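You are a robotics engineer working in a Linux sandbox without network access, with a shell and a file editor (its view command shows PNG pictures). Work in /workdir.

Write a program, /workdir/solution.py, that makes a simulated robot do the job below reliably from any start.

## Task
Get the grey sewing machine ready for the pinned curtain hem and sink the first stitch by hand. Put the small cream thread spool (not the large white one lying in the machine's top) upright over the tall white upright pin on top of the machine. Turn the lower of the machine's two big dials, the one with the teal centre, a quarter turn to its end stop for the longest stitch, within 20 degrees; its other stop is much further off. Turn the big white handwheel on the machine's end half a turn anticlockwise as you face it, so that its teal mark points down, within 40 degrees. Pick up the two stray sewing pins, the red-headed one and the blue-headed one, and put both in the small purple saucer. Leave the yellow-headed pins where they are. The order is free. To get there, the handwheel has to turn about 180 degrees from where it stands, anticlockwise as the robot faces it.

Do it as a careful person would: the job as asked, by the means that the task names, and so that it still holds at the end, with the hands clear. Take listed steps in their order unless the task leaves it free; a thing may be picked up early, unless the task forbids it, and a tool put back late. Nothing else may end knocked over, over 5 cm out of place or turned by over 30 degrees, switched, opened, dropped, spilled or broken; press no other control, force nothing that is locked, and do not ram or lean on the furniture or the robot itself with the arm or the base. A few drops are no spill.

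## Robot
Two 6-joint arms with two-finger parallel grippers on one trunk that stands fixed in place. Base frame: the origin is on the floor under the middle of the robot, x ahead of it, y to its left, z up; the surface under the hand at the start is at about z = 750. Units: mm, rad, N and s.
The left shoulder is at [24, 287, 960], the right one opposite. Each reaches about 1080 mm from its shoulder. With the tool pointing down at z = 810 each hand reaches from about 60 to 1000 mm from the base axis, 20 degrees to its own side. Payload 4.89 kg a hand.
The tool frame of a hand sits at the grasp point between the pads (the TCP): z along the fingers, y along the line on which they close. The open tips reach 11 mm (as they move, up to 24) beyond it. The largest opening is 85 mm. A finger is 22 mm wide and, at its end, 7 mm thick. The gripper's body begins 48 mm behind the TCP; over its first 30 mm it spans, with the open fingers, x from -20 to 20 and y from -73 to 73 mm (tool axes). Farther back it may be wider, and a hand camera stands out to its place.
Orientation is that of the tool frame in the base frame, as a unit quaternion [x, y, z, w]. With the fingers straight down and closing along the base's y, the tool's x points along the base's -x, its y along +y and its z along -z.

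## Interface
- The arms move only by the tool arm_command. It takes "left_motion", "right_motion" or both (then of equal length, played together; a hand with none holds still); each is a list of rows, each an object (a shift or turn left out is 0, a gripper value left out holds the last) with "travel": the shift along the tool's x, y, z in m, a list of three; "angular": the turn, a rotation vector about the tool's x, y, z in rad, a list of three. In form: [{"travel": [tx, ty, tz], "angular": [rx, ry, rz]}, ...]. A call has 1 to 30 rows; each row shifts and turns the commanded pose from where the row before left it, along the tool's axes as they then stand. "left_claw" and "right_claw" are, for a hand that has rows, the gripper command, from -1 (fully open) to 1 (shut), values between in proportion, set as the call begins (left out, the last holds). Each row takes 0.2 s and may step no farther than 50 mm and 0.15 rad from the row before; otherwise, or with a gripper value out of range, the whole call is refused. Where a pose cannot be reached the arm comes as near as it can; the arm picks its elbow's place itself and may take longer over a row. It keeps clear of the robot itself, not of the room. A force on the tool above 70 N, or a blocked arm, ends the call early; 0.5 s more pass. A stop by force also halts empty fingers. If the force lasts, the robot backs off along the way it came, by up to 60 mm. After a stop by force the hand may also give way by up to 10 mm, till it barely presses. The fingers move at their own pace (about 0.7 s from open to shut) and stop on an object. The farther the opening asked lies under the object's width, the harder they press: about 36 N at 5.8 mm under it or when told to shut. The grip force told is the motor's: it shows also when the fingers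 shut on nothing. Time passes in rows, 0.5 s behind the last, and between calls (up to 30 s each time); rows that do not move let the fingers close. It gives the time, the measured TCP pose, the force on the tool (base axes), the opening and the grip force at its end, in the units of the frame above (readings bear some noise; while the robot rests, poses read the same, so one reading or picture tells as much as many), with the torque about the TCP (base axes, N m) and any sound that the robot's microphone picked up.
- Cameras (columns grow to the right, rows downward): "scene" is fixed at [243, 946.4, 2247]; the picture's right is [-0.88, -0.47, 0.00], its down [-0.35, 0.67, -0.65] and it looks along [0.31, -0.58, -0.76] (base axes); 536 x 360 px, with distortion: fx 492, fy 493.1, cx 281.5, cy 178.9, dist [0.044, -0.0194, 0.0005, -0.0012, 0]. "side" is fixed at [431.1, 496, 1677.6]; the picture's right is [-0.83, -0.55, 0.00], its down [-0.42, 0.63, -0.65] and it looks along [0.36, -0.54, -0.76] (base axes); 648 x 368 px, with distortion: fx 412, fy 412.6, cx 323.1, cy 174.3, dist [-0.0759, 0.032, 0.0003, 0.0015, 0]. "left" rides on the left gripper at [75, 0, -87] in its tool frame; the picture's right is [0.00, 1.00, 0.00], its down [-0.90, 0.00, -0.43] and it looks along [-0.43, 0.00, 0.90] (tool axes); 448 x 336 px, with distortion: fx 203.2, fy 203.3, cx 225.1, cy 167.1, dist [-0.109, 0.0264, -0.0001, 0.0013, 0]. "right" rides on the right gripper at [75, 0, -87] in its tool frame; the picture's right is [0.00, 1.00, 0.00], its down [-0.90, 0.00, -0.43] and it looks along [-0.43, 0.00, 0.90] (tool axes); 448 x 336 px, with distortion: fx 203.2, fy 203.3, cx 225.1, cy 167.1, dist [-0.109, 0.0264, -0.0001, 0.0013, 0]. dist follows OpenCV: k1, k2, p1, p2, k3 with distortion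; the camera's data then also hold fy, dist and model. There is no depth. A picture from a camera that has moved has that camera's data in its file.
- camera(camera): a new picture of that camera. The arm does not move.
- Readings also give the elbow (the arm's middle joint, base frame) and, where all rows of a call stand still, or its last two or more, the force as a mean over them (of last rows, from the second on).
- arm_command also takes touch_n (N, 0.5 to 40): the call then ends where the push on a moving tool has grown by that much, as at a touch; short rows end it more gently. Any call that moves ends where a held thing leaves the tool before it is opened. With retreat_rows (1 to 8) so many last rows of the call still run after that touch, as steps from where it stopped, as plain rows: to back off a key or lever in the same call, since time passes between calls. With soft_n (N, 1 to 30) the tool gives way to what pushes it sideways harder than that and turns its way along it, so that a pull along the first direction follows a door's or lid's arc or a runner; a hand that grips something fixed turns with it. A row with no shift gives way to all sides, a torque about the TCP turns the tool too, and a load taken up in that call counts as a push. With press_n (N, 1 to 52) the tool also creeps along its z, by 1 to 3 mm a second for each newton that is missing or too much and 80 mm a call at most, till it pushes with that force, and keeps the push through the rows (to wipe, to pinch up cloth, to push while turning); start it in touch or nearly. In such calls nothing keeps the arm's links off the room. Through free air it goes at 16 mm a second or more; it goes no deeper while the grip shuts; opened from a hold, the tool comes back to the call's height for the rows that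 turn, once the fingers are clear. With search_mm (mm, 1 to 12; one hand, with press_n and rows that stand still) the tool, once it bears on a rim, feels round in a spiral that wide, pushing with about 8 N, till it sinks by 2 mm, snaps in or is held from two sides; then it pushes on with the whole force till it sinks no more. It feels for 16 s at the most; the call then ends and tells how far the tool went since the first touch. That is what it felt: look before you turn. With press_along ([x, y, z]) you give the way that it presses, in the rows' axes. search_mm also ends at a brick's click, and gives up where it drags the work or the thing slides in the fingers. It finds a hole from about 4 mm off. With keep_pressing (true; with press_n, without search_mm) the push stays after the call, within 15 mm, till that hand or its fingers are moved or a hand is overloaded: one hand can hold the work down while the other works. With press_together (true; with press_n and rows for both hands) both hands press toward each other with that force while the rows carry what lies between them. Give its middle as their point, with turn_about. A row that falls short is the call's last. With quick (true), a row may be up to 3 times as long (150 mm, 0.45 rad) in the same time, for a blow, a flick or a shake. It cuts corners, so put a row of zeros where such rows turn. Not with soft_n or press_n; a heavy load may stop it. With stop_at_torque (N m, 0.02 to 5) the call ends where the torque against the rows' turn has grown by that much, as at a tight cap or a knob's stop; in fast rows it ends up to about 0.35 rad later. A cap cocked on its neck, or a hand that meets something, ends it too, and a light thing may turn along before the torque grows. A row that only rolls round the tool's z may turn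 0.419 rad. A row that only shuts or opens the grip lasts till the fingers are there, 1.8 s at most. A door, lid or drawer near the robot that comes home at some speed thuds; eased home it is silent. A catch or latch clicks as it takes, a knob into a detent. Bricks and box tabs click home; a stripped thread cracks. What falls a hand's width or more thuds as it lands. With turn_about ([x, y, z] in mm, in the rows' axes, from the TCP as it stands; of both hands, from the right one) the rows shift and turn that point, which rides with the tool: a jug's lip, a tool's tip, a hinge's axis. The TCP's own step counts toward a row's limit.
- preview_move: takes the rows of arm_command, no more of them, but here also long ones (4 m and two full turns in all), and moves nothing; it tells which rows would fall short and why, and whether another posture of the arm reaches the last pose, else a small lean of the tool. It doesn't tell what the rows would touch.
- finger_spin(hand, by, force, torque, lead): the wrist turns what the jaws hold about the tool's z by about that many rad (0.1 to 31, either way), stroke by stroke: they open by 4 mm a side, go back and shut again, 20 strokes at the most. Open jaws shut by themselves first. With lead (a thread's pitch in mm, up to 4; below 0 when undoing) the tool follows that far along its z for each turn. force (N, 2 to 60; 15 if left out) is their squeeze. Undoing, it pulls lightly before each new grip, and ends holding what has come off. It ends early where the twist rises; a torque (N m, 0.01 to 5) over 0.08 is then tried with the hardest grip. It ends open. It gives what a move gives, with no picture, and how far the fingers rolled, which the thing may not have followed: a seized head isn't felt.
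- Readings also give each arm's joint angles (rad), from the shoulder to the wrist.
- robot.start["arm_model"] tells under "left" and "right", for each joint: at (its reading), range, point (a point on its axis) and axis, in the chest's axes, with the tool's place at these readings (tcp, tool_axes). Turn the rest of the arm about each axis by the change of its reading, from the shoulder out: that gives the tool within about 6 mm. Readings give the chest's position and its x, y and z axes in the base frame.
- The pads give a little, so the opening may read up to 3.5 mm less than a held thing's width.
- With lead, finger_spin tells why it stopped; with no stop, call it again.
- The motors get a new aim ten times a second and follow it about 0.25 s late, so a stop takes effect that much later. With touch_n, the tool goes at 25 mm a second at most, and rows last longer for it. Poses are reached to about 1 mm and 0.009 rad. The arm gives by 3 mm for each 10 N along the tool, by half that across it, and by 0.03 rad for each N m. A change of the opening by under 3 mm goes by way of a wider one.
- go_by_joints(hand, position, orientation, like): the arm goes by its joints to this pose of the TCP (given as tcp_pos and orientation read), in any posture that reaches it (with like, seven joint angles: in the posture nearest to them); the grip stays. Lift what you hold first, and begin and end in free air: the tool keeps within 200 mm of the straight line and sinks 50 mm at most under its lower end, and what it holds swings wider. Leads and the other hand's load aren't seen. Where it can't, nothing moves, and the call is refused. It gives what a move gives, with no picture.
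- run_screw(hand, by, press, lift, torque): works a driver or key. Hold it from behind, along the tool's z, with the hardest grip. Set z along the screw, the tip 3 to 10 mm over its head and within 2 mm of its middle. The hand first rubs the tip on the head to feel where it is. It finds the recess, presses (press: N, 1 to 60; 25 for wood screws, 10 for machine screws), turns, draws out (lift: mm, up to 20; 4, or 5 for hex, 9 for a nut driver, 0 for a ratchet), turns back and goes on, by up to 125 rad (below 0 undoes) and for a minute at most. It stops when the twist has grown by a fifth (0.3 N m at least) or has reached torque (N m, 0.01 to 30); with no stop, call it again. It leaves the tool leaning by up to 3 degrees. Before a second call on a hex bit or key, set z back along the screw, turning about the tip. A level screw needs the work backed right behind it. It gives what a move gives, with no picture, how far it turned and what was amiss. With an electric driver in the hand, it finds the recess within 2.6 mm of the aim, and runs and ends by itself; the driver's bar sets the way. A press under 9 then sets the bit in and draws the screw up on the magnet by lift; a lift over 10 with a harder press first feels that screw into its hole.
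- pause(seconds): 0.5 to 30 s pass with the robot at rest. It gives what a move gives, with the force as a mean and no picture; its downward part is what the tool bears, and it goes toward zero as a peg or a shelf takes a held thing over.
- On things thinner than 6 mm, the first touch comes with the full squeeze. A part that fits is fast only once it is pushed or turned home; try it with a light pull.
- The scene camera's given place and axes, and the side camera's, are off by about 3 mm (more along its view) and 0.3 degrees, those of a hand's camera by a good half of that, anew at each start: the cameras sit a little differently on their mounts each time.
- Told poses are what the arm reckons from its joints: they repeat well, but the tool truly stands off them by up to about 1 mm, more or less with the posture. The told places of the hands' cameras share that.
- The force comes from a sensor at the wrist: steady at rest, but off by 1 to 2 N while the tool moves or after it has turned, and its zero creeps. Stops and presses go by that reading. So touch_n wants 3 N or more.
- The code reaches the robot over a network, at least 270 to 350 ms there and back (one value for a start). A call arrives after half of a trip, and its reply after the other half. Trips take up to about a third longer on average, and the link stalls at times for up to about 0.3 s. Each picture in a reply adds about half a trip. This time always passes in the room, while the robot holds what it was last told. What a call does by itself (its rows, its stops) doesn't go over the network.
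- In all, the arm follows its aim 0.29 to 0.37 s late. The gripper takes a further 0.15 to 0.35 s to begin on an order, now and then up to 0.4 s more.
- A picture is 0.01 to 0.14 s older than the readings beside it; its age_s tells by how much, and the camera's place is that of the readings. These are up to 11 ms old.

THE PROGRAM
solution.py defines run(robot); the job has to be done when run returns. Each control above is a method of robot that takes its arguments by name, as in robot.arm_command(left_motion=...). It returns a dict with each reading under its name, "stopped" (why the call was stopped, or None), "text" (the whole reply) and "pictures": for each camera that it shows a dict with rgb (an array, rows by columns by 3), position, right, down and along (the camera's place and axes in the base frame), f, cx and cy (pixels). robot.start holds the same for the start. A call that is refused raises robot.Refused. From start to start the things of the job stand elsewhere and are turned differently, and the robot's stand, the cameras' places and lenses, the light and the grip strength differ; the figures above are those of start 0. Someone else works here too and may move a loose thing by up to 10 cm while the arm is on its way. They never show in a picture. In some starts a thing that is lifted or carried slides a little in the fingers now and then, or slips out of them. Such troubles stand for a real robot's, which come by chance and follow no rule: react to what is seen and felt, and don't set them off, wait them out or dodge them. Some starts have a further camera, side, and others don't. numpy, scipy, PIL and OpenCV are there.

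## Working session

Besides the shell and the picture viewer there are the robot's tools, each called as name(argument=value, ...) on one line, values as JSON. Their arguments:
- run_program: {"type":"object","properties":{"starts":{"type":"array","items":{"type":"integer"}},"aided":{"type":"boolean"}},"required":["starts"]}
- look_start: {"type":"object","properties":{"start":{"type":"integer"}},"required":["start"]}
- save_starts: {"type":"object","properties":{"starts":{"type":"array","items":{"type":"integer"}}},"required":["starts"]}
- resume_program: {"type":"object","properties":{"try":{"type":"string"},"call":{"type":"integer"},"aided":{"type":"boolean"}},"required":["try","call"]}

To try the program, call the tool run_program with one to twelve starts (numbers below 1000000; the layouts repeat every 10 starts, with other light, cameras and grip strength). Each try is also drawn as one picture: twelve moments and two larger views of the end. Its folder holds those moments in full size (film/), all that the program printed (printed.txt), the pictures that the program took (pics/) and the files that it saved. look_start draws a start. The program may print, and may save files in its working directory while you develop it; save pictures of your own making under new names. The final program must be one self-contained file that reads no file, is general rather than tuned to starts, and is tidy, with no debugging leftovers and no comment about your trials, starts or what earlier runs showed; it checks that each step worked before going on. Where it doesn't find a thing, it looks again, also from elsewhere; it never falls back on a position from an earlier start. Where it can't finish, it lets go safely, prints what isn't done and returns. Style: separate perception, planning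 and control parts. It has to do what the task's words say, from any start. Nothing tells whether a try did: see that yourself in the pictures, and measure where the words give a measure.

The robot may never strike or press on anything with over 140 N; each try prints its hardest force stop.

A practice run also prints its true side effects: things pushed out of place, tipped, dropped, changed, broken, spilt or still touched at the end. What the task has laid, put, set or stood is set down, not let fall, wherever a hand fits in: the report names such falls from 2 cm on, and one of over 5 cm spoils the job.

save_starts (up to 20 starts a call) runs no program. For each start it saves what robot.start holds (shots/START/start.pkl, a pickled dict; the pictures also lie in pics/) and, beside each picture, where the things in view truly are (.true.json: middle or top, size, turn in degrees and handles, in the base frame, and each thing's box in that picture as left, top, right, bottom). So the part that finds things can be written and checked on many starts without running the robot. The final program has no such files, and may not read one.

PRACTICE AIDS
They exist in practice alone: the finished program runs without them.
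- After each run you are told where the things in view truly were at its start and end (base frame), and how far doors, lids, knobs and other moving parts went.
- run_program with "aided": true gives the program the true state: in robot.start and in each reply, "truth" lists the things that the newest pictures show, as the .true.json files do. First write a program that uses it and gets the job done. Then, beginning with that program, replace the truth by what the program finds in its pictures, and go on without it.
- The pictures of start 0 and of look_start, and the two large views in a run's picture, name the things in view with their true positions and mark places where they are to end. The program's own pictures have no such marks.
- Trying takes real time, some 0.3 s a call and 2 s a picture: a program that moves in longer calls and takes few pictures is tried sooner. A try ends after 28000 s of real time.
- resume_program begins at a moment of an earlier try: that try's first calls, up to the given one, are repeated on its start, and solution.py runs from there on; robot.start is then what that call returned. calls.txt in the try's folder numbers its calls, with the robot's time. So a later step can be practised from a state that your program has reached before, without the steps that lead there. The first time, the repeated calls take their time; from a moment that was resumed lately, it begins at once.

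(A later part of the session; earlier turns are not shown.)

run_program(starts=[30,31,32,33,34,35,36,37,38,39], aided=true)

```text
start 30: the program ran to its end; ended at 253 s after 176 calls; force stops 0; side effects: none; picture: runs/016_start30/film.png
truly, at the start (base frame, mm): thread spool middle [826.0, 1.0, 778.0], turned 138.0 degrees; upright spool pin top [822.0, -282.0, 1038.0], turned 170.0 degrees; stitch length dial middle [873.0, -191.0, 883.0], turned to 150.0 degrees (shut 0.0, open 240.0); handwheel middle [778.0, -239.0, 976.0], turned to 0.0 degrees (shut 0.0, open 360.0); small saucer middle [727.0, 45.0, 757.0], turned 98.0 degrees
truly, at the end (base frame, mm): thread spool middle [826.0, 1.0, 778.0], turned 138.0 degrees; upright spool pin top [822.0, -282.0, 1038.0], turned 170.0 degrees; stitch length dial middle [873.0, -191.0, 883.0], turned to 150.0 degrees (shut 0.0, open 240.0); handwheel middle [778.0, -239.0, 976.0], turned to 0.0 degrees (shut 0.0, open 360.0); loose pin middle [734.0, 47.0, 755.0], turned 173.0 degrees; small saucer middle [727.0, 45.0, 757.0], turned 97.0 degrees; loose pin middle [717.0, 55.0, 755.0], turned 18.0 degrees; monitor middle [585.0, -430.0, 962.0], turned 90.0 degrees; monitor power button middle [415.0, -395.0, 888.0], slid to -0.0 (shut 0.0, open 2.0)
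truly, parts that move: stitch length dial turns from 0 (shut) to 240 (open) degrees: 150 at the start, 150 to 150 on the way, 150 at the end; handwheel turns from 0 (shut) to 360 (open) degrees: 0 at the start, 0 to 0 on the way, 0 at the end; monitor power button slides from 0 (shut) to 2 (open) mm: -0 at the start, -0 to -0 on the way, -0 at the end; winder spindle turns from 0 (shut) to 360 (open) degrees: -0 at the start, -0 to -0 on the way, -0 at the end; stitch dial turns from 0 (shut) to 180 (open) degrees: 0 at the start, 0 to 0 on the way, 0 at the end; stitch width wheel turns from 0 (shut) to 100 (open) degrees: 50 at the start, 50 to 50 on the way, 50 at the end; power switch turns from -14 (shut) to 14 (open) degrees: 14 at the start, 14 to 14 on the way, 14 at the end; needle position wheel turns from 0 (shut) to 100 (open) degrees: 50 at the start, 50 to 50 on the way, 50 at the end
Working on both stray pins in the saucer: dropped on purpose
Working on both stray pins in the saucer: the fingers missed the red pin
Working on both stray pins in the saucer: the fingers missed the red pin
Working on both stray pins in the saucer: the fingers missed the red pin
Working on both stray pins in the saucer: the fingers missed the red pin
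Working on both stray pins in the saucer: the fingers missed the red pin
Working on both stray pins in the saucer: the fingers missed the red pin
Working on both stray pins in the saucer: the fingers missed the red pin
Working on both stray pins in the saucer: the fingers missed the red pin
Working on both stray pins in the saucer: the fingers missed the red pin
Working on both stray pins in the saucer: the fingers missed the blue pin
Done: both stray pins in the saucer

start 31: the program ran to its end; ended at 219 s after 137 calls; force stops 0; side effects: none; picture: runs/016_start31/film.png
truly, at the start (base frame, mm): thread spool middle [681.0, 14.0, 778.0], turned 91.0 degrees; upright spool pin top [722.0, -382.0, 1038.0], turned 170.0 degrees; stitch length dial middle [773.0, -291.0, 883.0], turned to 150.0 degrees (shut 0.0, open 240.0); handwheel middle [678.0, -339.0, 976.0], turned to 0.0 degrees (shut 0.0, open 360.0); small saucer middle [598.0, 104.0, 757.0], turned 163.0 degrees; winder spindle middle [728.0, -334.0, 1043.0], turned to -0.0 degrees (shut 0.0, open 360.0); monitor middle [485.0, -530.0, 962.0], turned 90.0 degrees
truly, at the end (base frame, mm): thread spool middle [681.0, 14.0, 778.0], turned 91.0 degrees; upright spool pin top [722.0, -382.0, 1038.0], turned 170.0 degrees; stitch length dial middle [773.0, -291.0, 883.0], turned to 150.0 degrees (shut 0.0, open 240.0); handwheel middle [678.0, -339.0, 976.0], turned to 0.0 degrees (shut 0.0, open 360.0); loose pin middle [588.0, 90.0, 755.0], turned 167.0 degrees; small saucer middle [583.0, 86.0, 757.0], turned 177.0 degrees; loose pin middle [587.0, 81.0, 755.0], turned 165.0 degrees; monitor middle [485.0, -530.0, 962.0], turned 90.0 degrees
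truly, parts that move: stitch length dial turns from 0 (shut) to 240 (open) degrees: 150 at the start, 150 to 150 on the way, 150 at the end; handwheel turns from 0 (shut) to 360 (open) degrees: 0 at the start, 0 to 0 on the way, 0 at the end; winder spindle turns from 0 (shut) to 360 (open) degrees: -0 at the start, -0 to -0 on the way, -0 at the end; stitch dial turns from 0 (shut) to 180 (open) degrees: 0 at the start, 0 to 0 on the way, 0 at the end; stitch width wheel turns from 0 (shut) to 100 (open) degrees: 50 at the start, 50 to 50 on the way, 50 at the end; needle position wheel turns from 0 (shut) to 100 (open) degrees: 50 at the start, 50 to 50 on the way, 50 at the end; speed slider slides from 0 (shut) to 44 (open) mm: 22 at the start, 22 to 22 on the way, 22 at the end; thread tension wheel turns from 0 (shut) to 100 (open) degrees: 50 at the start, 50 to 50 on the way, 50 at the end
Working on both stray pins in the saucer: dropped on purpose
Working on both stray pins in the saucer: the red pin is not seen where it was
Working on both stray pins in the saucer: the fingers missed the red pin
Working on both stray pins in the saucer: the fingers missed the red pin
Working on both stray pins in the saucer: the fingers missed the red pin
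Working on both stray pins in the saucer: the fingers missed the red pin
Working on both stray pins in the saucer: dropped on purpose
Done: both stray pins in the saucer

start 32: the program ran to its end; ended at 173 s after 97 calls; force stops 0; side effects: none; picture: runs/016_start32/film.png
truly, at the start (base frame, mm): thread spool middle [851.0, 134.0, 778.0], turned -130.0 degrees; upright spool pin top [772.0, -332.0, 1038.0], turned 170.0 degrees; stitch length dial middle [823.0, -241.0, 883.0], turned to 150.0 degrees (shut 0.0, open 240.0); handwheel middle [728.0, -289.0, 976.0], turned to 0.0 degrees (shut 0.0, open 360.0); small saucer middle [942.0, 225.0, 757.0], turned 69.0 degrees
truly, at the end (base frame, mm): thread spool middle [851.0, 134.0, 778.0], turned -130.0 degrees; upright spool pin top [772.0, -332.0, 1038.0], turned 170.0 degrees; stitch length dial middle [823.0, -241.0, 883.0], turned to 150.0 degrees (shut 0.0, open 240.0); handwheel middle [728.0, -289.0, 976.0], turned to 0.0 degrees (shut 0.0, open 360.0); loose pin middle [936.0, 230.0, 755.0], turned -1.0 degrees; small saucer middle [942.0, 225.0, 757.0], turned 69.0 degrees; loose pin middle [945.0, 221.0, 755.0], turned 180.0 degrees; monitor middle [535.0, -480.0, 962.0], turned 90.0 degrees
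truly, parts that move: stitch length dial turns from 0 (shut) to 240 (open) degrees: 150 at the start, 150 to 150 on the way, 150 at the end; handwheel turns from 0 (shut) to 360 (open) degrees: 0 at the start, 0 to 0 on the way, 0 at the end; winder spindle turns from 0 (shut) to 360 (open) degrees: -0 at the start, -0 to -0 on the way, -0 at the end; stitch dial turns from 0 (shut) to 180 (open) degrees: 0 at the start, 0 to 0 on the way, 0 at the end; stitch width wheel turns from 0 (shut) to 100 (open) degrees: 50 at the start, 50 to 50 on the way, 50 at the end; power switch turns from -14 (shut) to 14 (open) degrees: 14 at the start, 14 to 14 on the way, 14 at the end; needle position wheel turns from 0 (shut) to 100 (open) degrees: 50 at the start, 50 to 50 on the way, 50 at the end; speed slider slides from 0 (shut) to 44 (open) mm: 22 at the start, 22 to 22 on the way, 22 at the end
Working on both stray pins in the saucer: dropped on purpose
Working on both stray pins in the saucer: dropped on purpose
Working on both stray pins in the saucer: the fingers missed the blue pin
Done: both stray pins in the saucer

start 33: the program ran to its end; ended at 138 s after 76 calls; force stops 0; side effects: spare pin was pushed out of place; spare pin was pushed out of place; picture: runs/016_start33/film.png
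truly, at the start (base frame, mm): thread spool middle [850.0, -10.0, 778.0], turned -89.0 degrees; upright spool pin top [822.0, -282.0, 1038.0], turned 170.0 degrees; stitch length dial middle [873.0, -191.0, 883.0], turned to 150.0 degrees (shut 0.0, open 240.0); handwheel middle [778.0, -239.0, 976.0], turned to 0.0 degrees (shut 0.0, open 360.0); small saucer middle [771.0, 67.0, 757.0], turned -150.0 degrees; monitor middle [585.0, -430.0, 962.0], turned 90.0 degrees; monitor power button middle [415.0, -395.0, 888.0], slid to -0.0 (shut 0.0, open 2.0); winder spindle middle [828.0, -234.0, 1043.0], turned to -0.0 degrees (shut 0.0, open 360.0); stitch width wheel middle [871.0, -236.0, 1022.0], turned to 50.0 degrees (shut 0.0, open 100.0)
truly, at the end (base frame, mm): thread spool middle [850.0, -10.0, 778.0], turned -89.0 degrees; upright spool pin top [822.0, -282.0, 1038.0], turned 170.0 degrees; stitch length dial middle [873.0, -191.0, 883.0], turned to 150.0 degrees (shut 0.0, open 240.0); handwheel middle [778.0, -239.0, 976.0], turned to 0.0 degrees (shut 0.0, open 360.0); loose pin middle [777.0, 70.0, 755.0], turned 165.0 degrees; small saucer middle [771.0, 67.0, 757.0], turned -150.0 degrees; loose pin middle [775.0, 63.0, 755.0], turned 166.0 degrees; monitor middle [585.0, -430.0, 962.0], turned 90.0 degrees; monitor power button middle [415.0, -395.0, 888.0], slid to -0.0 (shut 0.0, open 2.0)
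truly, parts that move: stitch length dial turns from 0 (shut) to 240 (open) degrees: 150 at the start, 150 to 150 on the way, 150 at the end; handwheel turns from 0 (shut) to 360 (open) degrees: 0 at the start, 0 to 0 on the way, 0 at the end; monitor power button slides from 0 (shut) to 2 (open) mm: -0 at the start, -0 to -0 on the way, -0 at the end; winder spindle turns from 0 (shut) to 360 (open) degrees: -0 at the start, -0 to -0 on the way, -0 at the end; stitch width wheel turns from 0 (shut) to 100 (open) degrees: 50 at the start, 50 to 50 on the way, 50 at the end; stitch dial turns from 0 (shut) to 180 (open) degrees: 0 at the start, 0 to 0 on the way, 0 at the end; power switch turns from -14 (shut) to 14 (open) degrees: 14 at the start, 14 to 14 on the way, 14 at the end; needle position wheel turns from 0 (shut) to 100 (open) degrees: 50 at the start, 50 to 50 on the way, 50 at the end
Working on both stray pins in the saucer: dropped on purpose
Working on both stray pins in the saucer: dropped on purpose
Done: both stray pins in the saucer

start 34: the program ran to its end; ended at 83 s after 44 calls; force stops 0; side effects: none; picture: runs/016_start34/film.png
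truly, at the start (base frame, mm): thread spool middle [900.0, 200.0, 778.0], turned 48.0 degrees; upright spool pin top [822.0, -282.0, 1038.0], turned 170.0 degrees; stitch length dial middle [873.0, -191.0, 883.0], turned to 150.0 degrees (shut 0.0, open 240.0); handwheel middle [778.0, -239.0, 976.0], turned to 0.0 degrees (shut 0.0, open 360.0); small saucer middle [742.0, 144.0, 757.0], turned -125.0 degrees; monitor middle [585.0, -430.0, 962.0], turned 90.0 degrees; monitor power button middle [415.0, -395.0, 888.0], slid to -0.0 (shut 0.0, open 2.0)
truly, at the end (base frame, mm): thread spool middle [900.0, 200.0, 778.0], turned 48.0 degrees; upright spool pin top [822.0, -282.0, 1038.0], turned 170.0 degrees; stitch length dial middle [873.0, -191.0, 883.0], turned to 150.0 degrees (shut 0.0, open 240.0); handwheel middle [778.0, -239.0, 976.0], turned to 0.0 degrees (shut 0.0, open 360.0); loose pin middle [680.0, 128.0, 755.0], turned 162.0 degrees; small saucer middle [673.0, 136.0, 757.0], turned -127.0 degrees; loose pin middle [679.0, 140.0, 755.0], turned 165.0 degrees; monitor middle [585.0, -430.0, 962.0], turned 90.0 degrees; monitor power button middle [415.0, -395.0, 888.0], slid to -0.0 (shut 0.0, open 2.0)
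truly, parts that move: stitch length dial turns from 0 (shut) to 240 (open) degrees: 150 at the start, 150 to 150 on the way, 150 at the end; handwheel turns from 0 (shut) to 360 (open) degrees: 0 at the start, 0 to 0 on the way, 0 at the end; monitor power button slides from 0 (shut) to 2 (open) mm: -0 at the start, -0 to -0 on the way, -0 at the end; winder spindle turns from 0 (shut) to 360 (open) degrees: -0 at the start, -0 to -0 on the way, -0 at the end; stitch dial turns from 0 (shut) to 180 (open) degrees: 0 at the start, 0 to 0 on the way, 0 at the end; stitch width wheel turns from 0 (shut) to 100 (open) degrees: 50 at the start, 50 to 50 on the way, 50 at the end; needle position wheel turns from 0 (shut) to 100 (open) degrees: 50 at the start, 50 to 50 on the way, 50 at the end; thread tension wheel turns from 0 (shut) to 100 (open) degrees: 50 at the start, 50 to 50 on the way, 50 at the end
Working on both stray pins in the saucer: dropped on purpose
Done: both stray pins in the saucer

start 35: the program ran to its end; ended at 87 s after 43 calls; force stops 0; side effects: none; picture: runs/016_start35/film.png
truly, at the start (base frame, mm): thread spool middle [876.0, 120.0, 778.0], turned 111.0 degrees; upright spool pin top [822.0, -282.0, 1038.0], turned 170.0 degrees; stitch length dial middle [873.0, -191.0, 883.0], turned to 150.0 degrees (shut 0.0, open 240.0); handwheel middle [778.0, -239.0, 976.0], turned to 0.0 degrees (shut 0.0, open 360.0); small saucer middle [704.0, -24.0, 757.0], turned 172.0 degrees; monitor middle [585.0, -430.0, 962.0], turned 90.0 degrees; monitor power button middle [415.0, -395.0, 888.0], slid to -0.0 (shut 0.0, open 2.0); winder spindle middle [828.0, -234.0, 1043.0], turned to -0.0 degrees (shut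 0.0, open 360.0)
truly, at the end (base frame, mm): thread spool middle [876.0, 120.0, 778.0], turned 111.0 degrees; upright spool pin top [822.0, -282.0, 1038.0], turned 170.0 degrees; stitch length dial middle [873.0, -191.0, 883.0], turned to 150.0 degrees (shut 0.0, open 240.0); handwheel middle [778.0, -239.0, 976.0], turned to 0.0 degrees (shut 0.0, open 360.0); loose pin middle [713.0, -21.0, 755.0], turned -10.0 degrees; small saucer middle [704.0, -24.0, 757.0], turned 172.0 degrees; loose pin middle [707.0, -29.0, 755.0], turned 165.0 degrees; monitor middle [585.0, -430.0, 962.0], turned 90.0 degrees; monitor power button middle [415.0, -395.0, 888.0], slid to -0.0 (shut 0.0, open 2.0)
truly, parts that move: stitch length dial turns from 0 (shut) to 240 (open) degrees: 150 at the start, 150 to 150 on the way, 150 at the end; handwheel turns from 0 (shut) to 360 (open) degrees: 0 at the start, 0 to 0 on the way, 0 at the end; monitor power button slides from 0 (shut) to 2 (open) mm: -0 at the start, -0 to -0 on the way, -0 at the end; winder spindle turns from 0 (shut) to 360 (open) degrees: -0 at the start, -0 to -0 on the way, -0 at the end; stitch dial turns from 0 (shut) to 180 (open) degrees: 0 at the start, 0 to 0 on the way, 0 at the end; stitch width wheel turns from 0 (shut) to 100 (open) degrees: 50 at the start, 50 to 50 on the way, 50 at the end; needle position wheel turns from 0 (shut) to 100 (open) degrees: 50 at the start, 50 to 50 on the way, 50 at the end; thread tension wheel turns from 0 (shut) to 100 (open) degrees: 50 at the start, 50 to 50 on the way, 50 at the end
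Working on both stray pins in the saucer: dropped on purpose
Done: both stray pins in the saucer

start 36: the program ran to its end; ended at 156 s after 76 calls; force stops 0; side effects: none; picture: runs/016_start36/film.png
truly, at the start (base frame, mm): thread spool middle [799.0, 120.0, 778.0], turned 153.0 degrees; upright spool pin top [822.0, -282.0, 1038.0], turned 170.0 degrees; stitch length dial middle [873.0, -191.0, 883.0], turned to 150.0 degrees (shut 0.0, open 240.0); handwheel middle [778.0, -239.0, 976.0], turned to 0.0 degrees (shut 0.0, open 360.0); small saucer middle [710.0, -33.0, 757.0], turned 14.0 degrees
truly, at the end (base frame, mm): thread spool middle [799.0, 119.0, 778.0], turned 153.0 degrees; upright spool pin top [822.0, -282.0, 1038.0], turned 170.0 degrees; stitch length dial middle [873.0, -191.0, 883.0], turned to 150.0 degrees (shut 0.0, open 240.0); handwheel middle [778.0, -239.0, 976.0], turned to 0.0 degrees (shut 0.0, open 360.0); loose pin middle [711.0, -38.0, 755.0], turned 151.0 degrees; small saucer middle [710.0, -33.0, 757.0], turned 14.0 degrees; loose pin middle [716.0, -32.0, 755.0], turned 149.0 degrees; monitor middle [585.0, -430.0, 962.0], turned 90.0 degrees; monitor power button middle [415.0, -395.0, 888.0], slid to -0.0 (shut 0.0, open 2.0)
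truly, parts that move: stitch length dial turns from 0 (shut) to 240 (open) degrees: 150 at the start, 150 to 150 on the way, 150 at the end; handwheel turns from 0 (shut) to 360 (open) degrees: 0 at the start, 0 to 0 on the way, 0 at the end; monitor power button slides from 0 (shut) to 2 (open) mm: -0 at the start, -0 to -0 on the way, -0 at the end; stitch dial turns from 0 (shut) to 180 (open) degrees: 0 at the start, 0 to 0 on the way, 0 at the end; stitch width wheel turns from 0 (shut) to 100 (open) degrees: 50 at the start, 50 to 50 on the way, 50 at the end; needle position wheel turns from 0 (shut) to 100 (open) degrees: 50 at the start, 50 to 50 on the way, 50 at the end; thread tension wheel turns from 0 (shut) to 100 (open) degrees: 50 at the start, 50 to 50 on the way, 50 at the end; reverse lever slides from 0 (shut) to 13 (open) mm: -0 at the start, -0 to -0 on the way, -0 at the end
Working on both stray pins in the saucer: dropped on purpose
Working on both stray pins in the saucer: dropped on purpose
Done: both stray pins in the saucer

start 37: the program ran to its end; ended at 87 s after 42 calls; force stops 0; side effects: none; picture: runs/016_start37/film.png
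truly, at the start (base frame, mm): thread spool middle [859.0, 66.0, 778.0], turned -145.0 degrees; upright spool pin top [872.0, -282.0, 1038.0], turned 170.0 degrees; stitch length dial middle [923.0, -191.0, 883.0], turned to 150.0 degrees (shut 0.0, open 240.0); handwheel middle [828.0, -239.0, 976.0], turned to 0.0 degrees (shut 0.0, open 360.0); small saucer middle [948.0, 118.0, 757.0], turned 62.0 degrees; monitor middle [635.0, -430.0, 962.0], turned 90.0 degrees; monitor power button middle [465.0, -395.0, 888.0], slid to -0.0 (shut 0.0, open 2.0); winder spindle middle [878.0, -234.0, 1043.0], turned to -0.0 degrees (shut 0.0, open 360.0)
truly, at the end (base frame, mm): thread spool middle [859.0, 66.0, 778.0], turned -145.0 degrees; upright spool pin top [872.0, -282.0, 1038.0], turned 170.0 degrees; stitch length dial middle [923.0, -191.0, 883.0], turned to 150.0 degrees (shut 0.0, open 240.0); handwheel middle [828.0, -239.0, 976.0], turned to 0.0 degrees (shut 0.0, open 360.0); loose pin middle [949.0, 112.0, 755.0], turned -63.0 degrees; small saucer middle [948.0, 118.0, 757.0], turned 62.0 degrees; loose pin middle [954.0, 117.0, 755.0], turned 120.0 degrees
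truly, parts that move: stitch length dial turns from 0 (shut) to 240 (open) degrees: 150 at the start, 150 to 150 on the way, 150 at the end; handwheel turns from 0 (shut) to 360 (open) degrees: 0 at the start, 0 to 0 on the way, 0 at the end; monitor power button slides from 0 (shut) to 2 (open) mm: -0 at the start, -0 to -0 on the way, -0 at the end; winder spindle turns from 0 (shut) to 360 (open) degrees: -0 at the start, -0 to -0 on the way, -0 at the end; stitch dial turns from 0 (shut) to 180 (open) degrees: 0 at the start, 0 to 0 on the way, 0 at the end; stitch width wheel turns from 0 (shut) to 100 (open) degrees: 50 at the start, 50 to 50 on the way, 50 at the end; needle position wheel turns from 0 (shut) to 100 (open) degrees: 50 at the start, 50 to 50 on the way, 50 at the end; thread tension wheel turns from 0 (shut) to 100 (open) degrees: 50 at the start, 50 to 50 on the way, 50 at the end
Working on both stray pins in the saucer: dropped on purpose
Done: both stray pins in the saucer

start 38: the program ran to its end; ended at 99 s after 57 calls; force stops 0; side effects: none; picture: runs/016_start38/film.png
truly, at the start (base frame, mm): thread spool middle [831.0, -44.0, 778.0], turned -77.0 degrees; upright spool pin top [772.0, -332.0, 1038.0], turned 170.0 degrees; stitch length dial middle [823.0, -241.0, 883.0], turned to 150.0 degrees (shut 0.0, open 240.0); handwheel middle [728.0, -289.0, 976.0], turned to 0.0 degrees (shut 0.0, open 360.0); small saucer middle [745.0, 46.0, 757.0], turned -84.0 degrees; monitor middle [535.0, -480.0, 962.0], turned 90.0 degrees; monitor power button middle [365.0, -445.0, 888.0], slid to -0.0 (shut 0.0, open 2.0)
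truly, at the end (base frame, mm): thread spool middle [831.0, -44.0, 778.0], turned -77.0 degrees; upright spool pin top [772.0, -332.0, 1038.0], turned 170.0 degrees; stitch length dial middle [823.0, -241.0, 883.0], turned to 150.0 degrees (shut 0.0, open 240.0); handwheel middle [728.0, -289.0, 976.0], turned to 0.0 degrees (shut 0.0, open 360.0); loose pin middle [733.0, 57.0, 755.0], turned 48.0 degrees; small saucer middle [745.0, 46.0, 757.0], turned -84.0 degrees; loose pin middle [748.0, 40.0, 755.0], turned 166.0 degrees; monitor middle [535.0, -480.0, 962.0], turned 90.0 degrees
truly, parts that move: stitch length dial turns from 0 (shut) to 240 (open) degrees: 150 at the start, 150 to 150 on the way, 150 at the end; handwheel turns from 0 (shut) to 360 (open) degrees: 0 at the start, 0 to 0 on the way, 0 at the end; monitor power button slides from 0 (shut) to 2 (open) mm: -0 at the start, -0 to -0 on the way, -0 at the end; stitch dial turns from 0 (shut) to 180 (open) degrees: 0 at the start, 0 to 0 on the way, 0 at the end; stitch width wheel turns from 0 (shut) to 100 (open) degrees: 50 at the start, 50 to 50 on the way, 50 at the end; needle position wheel turns from 0 (shut) to 100 (open) degrees: 50 at the start, 50 to 50 on the way, 50 at the end; thread tension wheel turns from 0 (shut) to 100 (open) degrees: 50 at the start, 50 to 50 on the way, 50 at the end; reverse lever slides from 0 (shut) to 13 (open) mm: -0 at the start, -0 to -0 on the way, -0 at the end
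Working on both stray pins in the saucer: dropped on purpose
Working on both stray pins in the saucer: the fingers missed the blue pin
Done: both stray pins in the saucer

start 39: the program ran to its end; ended at 81 s after 42 calls; force stops 0; side effects: none; picture: runs/016_start39/film.png
truly, at the start (base frame, mm): thread spool middle [716.0, 179.0, 778.0], turned 138.0 degrees; upright spool pin top [822.0, -332.0, 1038.0], turned 170.0 degrees; stitch length dial middle [873.0, -241.0, 883.0], turned to 150.0 degrees (shut 0.0, open 240.0); handwheel middle [778.0, -289.0, 976.0], turned to 0.0 degrees (shut 0.0, open 360.0); small saucer middle [921.0, 132.0, 757.0], turned -158.0 degrees; monitor middle [585.0, -480.0, 962.0], turned 90.0 degrees; winder spindle middle [828.0, -284.0, 1043.0], turned to -0.0 degrees (shut 0.0, open 360.0); monitor power button middle [415.0, -445.0, 888.0], slid to -0.0 (shut 0.0, open 2.0); stitch width wheel middle [871.0, -286.0, 1022.0], turned to 50.0 degrees (shut 0.0, open 100.0)
truly, at the end (base frame, mm): thread spool middle [716.0, 179.0, 778.0], turned 138.0 degrees; upright spool pin top [822.0, -332.0, 1038.0], turned 170.0 degrees; stitch length dial middle [873.0, -241.0, 883.0], turned to 150.0 degrees (shut 0.0, open 240.0); handwheel middle [778.0, -289.0, 976.0], turned to 0.0 degrees (shut 0.0, open 360.0); loose pin middle [907.0, 111.0, 760.0], turned 126.0 degrees; small saucer middle [921.0, 132.0, 757.0], turned -158.0 degrees; loose pin middle [925.0, 138.0, 755.0], turned -165.0 degrees
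truly, parts that move: stitch length dial turns from 0 (shut) to 240 (open) degrees: 150 at the start, 150 to 150 on the way, 150 at the end; handwheel turns from 0 (shut) to 360 (open) degrees: 0 at the start, 0 to 0 on the way, 0 at the end; winder spindle turns from 0 (shut) to 360 (open) degrees: -0 at the start, -0 to -0 on the way, -0 at the end; monitor power button slides from 0 (shut) to 2 (open) mm: -0 at the start, -0 to -0 on the way, -0 at the end; stitch width wheel turns from 0 (shut) to 100 (open) degrees: 50 at the start, 50 to 50 on the way, 50 at the end; stitch dial turns from 0 (shut) to 180 (open) degrees: 0 at the start, 0 to 0 on the way, 0 at the end; needle position wheel turns from 0 (shut) to 100 (open) degrees: 50 at the start, 50 to 50 on the way, 50 at the end; thread tension wheel turns from 0 (shut) to 100 (open) degrees: 50 at the start, 50 to 50 on the way, 50 at the end
Working on both stray pins in the saucer: dropped on purpose
Done: both stray pins in the saucer
```

```bash
cd /workdir; ls; wc -l src/*; cat mk.sh; ls runs | tail -15
```

```text
__pycache__
dev
mk.sh
pics
runs
shots
solution.py
src
start0
tmp
  106 src/00_head.py
  158 src/10_view.py
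   93 src/12_find.py
   21 src/13_read.py
  251 src/14_things.py
  216 src/20_kin.py
  169 src/25_plan.py
  262 src/30_ctl.py
  310 src/40_job.py
 1586 total
#!/bin/bash
# ./mk.sh            final program;  ./mk.sh spy [extra]   with the logger
cd /workdir; python3 - "$@" <<'P'
import sys,glob,re
s='\n\n\n'.join(open(f).read().strip('\n') for f in sorted(glob.glob('src/*.py')))+'\n'
for a in sys.argv[1:]: s+=open(f'dev/{a}.py').read()
open('solution.py','w').write(s)
P
python3 -m py_compile solution.py; wc -l solution.py; date
014_start120
014_start121
014_start122
014_start123
015_start118
016_start30
016_start31
016_start32
016_start33
016_start34
016_start35
016_start36
016_start37
016_start38
016_start39
```

```bash
cd /workdir; cat src/40_job.py
```

```text
class Step:
    """One part of the job. Its attempt() does what is still to do and checks the result, or raises Trouble."""
    goal, tries = "", 5

    def __init__(self, bench):
        self.bench, self.body = bench, bench.body

    def put_down(self):
        self.body.set_down()

    def carry_out(self):
        """Attempts the step until it is done, each time with empty hands. Returns the last trouble if it never is."""
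        trouble, tries = None, self.tries
        while tries > 0:
            try:
                return self.attempt()
            except Trouble as error:
                trouble, tries = error, tries - error.weight
                print(f"Working on {self.goal}: {trouble}")
            for free_hand in (self.put_down, self.body.set_down):
                if self.body.held:
                    with suppress(Trouble):
                        free_hand()
        return trouble


class SpoolStep(Step):
    """Stands the spool over the post on the machine's top."""
    goal, tries = "the spool on its pin", 20

    def __init__(self, bench):
        super().__init__(bench)
        self.handled = False
        self.missed = []  # the latest grips that have come to nothing

    def attempt(self):
        bench = self.bench
        if bench.spool_placed and self.seated():
            return
        self.fetch()
        bench.spool_placed = True
        self.thread_on()
        if not (spool_on_post(self.body.look(), bench.machine) or self.seated()):
            raise Trouble("the spool is not on the pin")

    def seated(self):
        """Looks at the post from the side."""
        bench = self.bench
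        bench.spool_placed = spool_on_post(bench.see_machine((POST_SEAT + POST_TIP) / 2, -40, 20, 220), bench.machine)
        return bench.spool_placed

    def fetch(self):
        """Gets the spool into a hold that suits the post, setting it down on the way where it offers none."""
        for _ in range(5):
            self.bench.use("right")
            if self.take(self.tell_ends(self.bench.seek("spool"))):
                return
            self.put_down()
        raise Trouble("the spool offers no hold that suits the pin")

    def tell_ends(self, spool):
        """Finds out which end is the top, unless the spool still stands as it was put out."""
        if stands(spool) and not self.handled:
            return spool
        if not stands(spool):
            with suppress(OutOfReach):
                return right_way_round(self.bench.see(end_views(spool)), spool)
        return right_way_round(self.body.look(), spool)

    def setting(self, hand, held, goal):
        """How that hand can set the spool down as goal, or None."""
        high = goal.centre[2] > TABLE + SPOOL_HEIGHT
        room = self.bench.room(hand, "post" if high else "spool")
        return room.choose(spool_settings(held, goal, 72 if high else 20), *((50, 2) if high else (70, 0)))

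    def plan_grip(self, spool):
        """The best hold, the poses that lead to it, and whether it serves for the post or only for a resting place."""
        bench, seated = self.bench, seated_spool(self.bench.machine)
        holds = [(held, untried(options, self.missed)) for held, options in spool_holds(spool)]
        for goal in [seated] + resting_places(bench.machine, bench.loose_balls("spool")):
            for (held, options), hand in itertools.product(holds, reversed(HANDS)):
                if goal is seated and not suits_post(held):
                    continue
                grip = bench.room(hand, "spool").choose(options, 70)
                if grip and self.setting(hand, held, goal):
                    bench.use(hand)
                    return held, grip.poses, goal is seated
        raise OutOfReach("the spool is out of reach")

    def take(self, spool):
        """Picks the spool up. Returns whether it can go straight to the post."""
        bench, body = self.bench, self.body
        held, (above, grip, lifted), direct = self.plan_grip(spool)
        bench.go(above, 70)
        shift = bench.last_look("spool", 8)
        self.handled = True
        if body.feel(shifted(grip, shift), 6) or not -4 < body.grip(0) - girth(held) < 8:
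            self.missed = self.missed[-2:] + [grip]
            body.let_go(70, above)
            raise Trouble("the fingers missed the spool")
        body.held = Spool(in_hand(body.pose(), bench.seen.pop("spool")).centre * (X + Z), held.axis)
        body.line(shifted(lifted, shift), 70)
        return direct

    def hover(self):
        """Brings the spool upright over the post, going by a picture of both. Returns the poses (above, down, withdrawn)."""
        bench, body, machine = self.bench, self.body, self.bench.machine
        for look in range(4):
            near, above, down, withdrawn = bench.choose(spool_settings(body.held, seated_spool(machine), 72), 50, touching="post")
            off = np.linalg.norm(above.p - body.pose().p)
            if look and off < 6:
                return above, down, withdrawn
            if off > 30:
                bench.go(near)
            body.line(above)
            view = body.look()
            machine = refit_machine(view, seat_edges, machine)
            body.held = find_held_spool(view, body.pose(), body.held) or body.held
        raise Trouble("the spool keeps shifting in the fingers")

    def thread_on(self):
        """Lowers the spool over the post, feeling for the bore where it catches, and lets go."""
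        body = self.body
        for search in (5, 8, 10):
            above, down, withdrawn = self.hover()
            body.line(shifted(above, -8 * Z), 50)
            body.feel(shifted(down, -3 * Z), 4, 20)
            if body.pose().p[2] > down.p[2] + 48:
                body.press_down(6, search_mm=search)
            for _ in range(3):
                if 4 < body.pose().p[2] - down.p[2] <= 48:
                    body.press_down(6, soft_n=2)
            if body.pose().p[2] < down.p[2] + 18:
                self.bench.spool_placed = True
                return body.let_go(50, withdrawn)
            body.line(shifted(body.pose(), (above.p[2] - body.pose().p[2]) * Z), 40)
        raise Trouble("the spool doesn't go over the pin")

    def put_down(self):
        """Sets the held spool down on a free part of the table."""
        bench, body = self.bench, self.body
        for goal in resting_places(bench.machine, bench.loose_balls()):
            setting = self.setting(body.hand, body.held, goal)
            if setting:
                near, above, down, withdrawn = setting.poses
                bench.go(near)
                body.line(above)
                body.feel(shifted(down, -12 * Z), 4, 15)
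                bench.seen["spool"] = goal
                return body.let_go(70, withdrawn)
        raise Trouble("there is no place to set the spool down")


class KnobStep(Step):
    """Turns a knob by its rim, stroke by stroke, until a picture shows it at the wanted angle."""

    def turn_by(self, name, face, outward, depth, angle, stop_torque):
        """Turns clockwise by angle, or up to a stop."""
        bench, body = self.bench, self.body
        for hand in HANDS:
            plan = plan_strokes(bench.room(hand, name), face, outward, depth, angle)
            if plan:
                break
        else:
            raise Trouble(f"the {name} is out of reach")
        tilt, first, stroke = plan
        clocks = np.linspace(first, first + stroke, 2 + int(abs(stroke) / self.row_angle))
        grips = [knob_grip(face, outward, tilt, clock, depth) for clock in clocks]
        bench.use(hand)
        bench.go(shifted(grips[0], 30 * outward), 80)
        try:
            if body.feel(grips[0], 8):
                raise Trouble(f"the fingers met the {name} before they were around it")
            for number in range(round(angle / stroke)):
                if number:
                    body.grip(78)
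                    body.move(grips[::2][::-1])
                if abs(body.grip(0) - 2 * DIAL_RADIUS) > 5:
                    raise Trouble(f"the fingers missed the {name}")
                if body.follow(grips[1:], stop_at_torque=stop_torque):
                    break
        finally:
            body.let_go(80, shifted(body.pose(), 30 * outward))


class DialStep(KnobStep):
    """The longest stitch is set when the dial's last numeral stands at the top; it gets there clockwise."""
    goal, row_angle = "the stitch length dial at its stop", 2 * DEG

    def read(self):
        """The machine's place as the dial shows it, and how far the dial has still to turn."""
        for azimuth, dip in ((-60, 20), (-75, 32), (-50, 10)):
            view = self.bench.see_machine(DIAL_FACE, azimuth, dip, 190)
            machine = refit_machine(view, dial_edges, self.bench.machine)
            clock = read_dial(view, machine)
            if clock is not None:
                return machine, (60 * DEG - clock) % (2 * math.pi) - 60 * DEG
        raise Trouble("the dial can't be read")

    def attempt(self):
        self.bench.use("left")
        machine, to_go = self.read()
        if to_go > 7 * DEG:
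            self.turn_by("dial", machine.place(DIAL_FACE), machine.v, 13, to_go + 4 * DEG, 0.5)
            machine, to_go = self.read()
        if to_go > 7 * DEG:
            raise Trouble(f"the dial is {to_go / DEG:.0f} degrees short of its stop")


class WheelStep(KnobStep):
    """The handwheel goes anticlockwise until its mark points down."""
    goal, row_angle = "the handwheel's mark pointing down", 6 * DEG

    def read(self):
        """How far the handwheel has still to turn."""
        for azimuth, dip in ((-10, 10), (-25, 20), (0, 25)):
            clock = read_wheel(self.bench.see_machine(WHEEL_FACE, azimuth, dip, 190), self.bench.machine)
            if clock is not None:
                return (clock - 135 * DEG) % (2 * math.pi) - 45 * DEG
        raise Trouble("the handwheel's mark can't be seen")

    def attempt(self):
        self.bench.use("left")
        machine, to_go = self.bench.machine, self.read()
        if abs(to_go) > 22 * DEG:
            self.turn_by("wheel", machine.place(WHEEL_FACE), -machine.u, 19, -to_go, 1.0)
            to_go = self.read()
        if abs(to_go) > 22 * DEG:
            raise Trouble(f"the mark is {to_go / DEG:.0f} degrees short of pointing down")


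class PinsStep(Step):
    """Brings the stray pins to the saucer until a picture shows both in it."""
    goal, tries = "both stray pins in the saucer", 20

    def __init__(self, bench):
        super().__init__(bench)
        self.inside = {}  # the pins in the saucer, placed from its foot

    def attempt(self):
        self.bench.use("left")
        for colour in self.missing():
            self.take(colour + " pin")
            self.inside[colour] = self.lay_in_saucer()
        missing = self.missing()
        if missing:
            raise Trouble("not seen in the saucer: " + ", ".join(missing))

    def missing(self):
        """Looks into the saucer and returns the colours that aren't there; one that ought to be is looked for twice."""
        bench, found = self.bench, {}
        saucer = bench.seek("saucer")
        for view in (self.body.look, lambda: bench.see_table(saucer.foot, 0, 85, 175)):
            view = view()
            for colour in PIN_COLOURS:
                pin = find_pin_in_saucer(colour, view, saucer)
                if pin:
                    found[colour] = Pin(pin.head - saucer.foot, pin.shaft)
            if set(found) >= set(self.inside):
                break
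        self.inside = found
        return [colour for colour in PIN_COLOURS if colour not in found]

    def take(self, name):
        """Sets the fingertips on the table on either side of the pin's head and pinches it."""
        bench, body = self.bench, self.body
        pin = bench.seek(name)
        above, grip = bench.choose(pin_grips(pin), 20, -3, name)
        bench.go(above, 20)
        shift = bench.last_look(name, 4)
        body.line(shifted(grip, shift + 6 * Z))
        body.feel(shifted(grip, shift - 4 * Z), 3, 5)
        body.line(shifted(body.pose(), 0.3 * Z))
        if not 0.4 < body.grip(0) < 6:
            body.let_go(20, above)
            raise Trouble(f"the fingers missed the {name}")
        body.held = in_hand(body.pose(), Pin(bench.seen.pop(name).head, pin.shaft))
        body.line(above, 60)

    def lay_in_saucer(self):
        """Lays the held pin in the saucer, where a look from just above shows it. Returns the pin, placed from the saucer's foot."""
        bench, body = self.bench, self.body
        for _ in range(4):
            saucer = bench.seen.get("saucer") or bench.seek("saucer")
            others = [Pin(saucer.foot + pin.head, pin.shaft) for pin in self.inside.values()]
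            above, low = bench.choose(pin_releases(body.held, saucer, others), 20, touching="saucer")
            bench.go(above)
            if bench.check("saucer", body.look(), 10):
                body.feel(shifted(low, bench.seen["saucer"].foot - saucer.foot), 3)
                pin = in_room(shifted(low, -saucer.foot), body.held)
                body.let_go(11, above)
                return pin
        raise Trouble("the saucer keeps moving")


def run(robot):
    bench = Bench(Body(robot))
    steps = [SpoolStep(bench), DialStep(bench), WheelStep(bench), PinsStep(bench)]
    undone = {step.goal: "it was not begun" for step in steps}
    try:
        bench.locate_machine()
        for spot in search_spots(bench.machine)[:2]:
            bench.scan(spot)
        for step in steps:
            undone[step.goal] = step.carry_out()
        bench.park()
    except Trouble as trouble:
        print(f"Stopped: {trouble}")
    for goal, reason in undone.items():
        print(f"Not done: {goal}, since {reason}" if reason else f"Done: {goal}")
```

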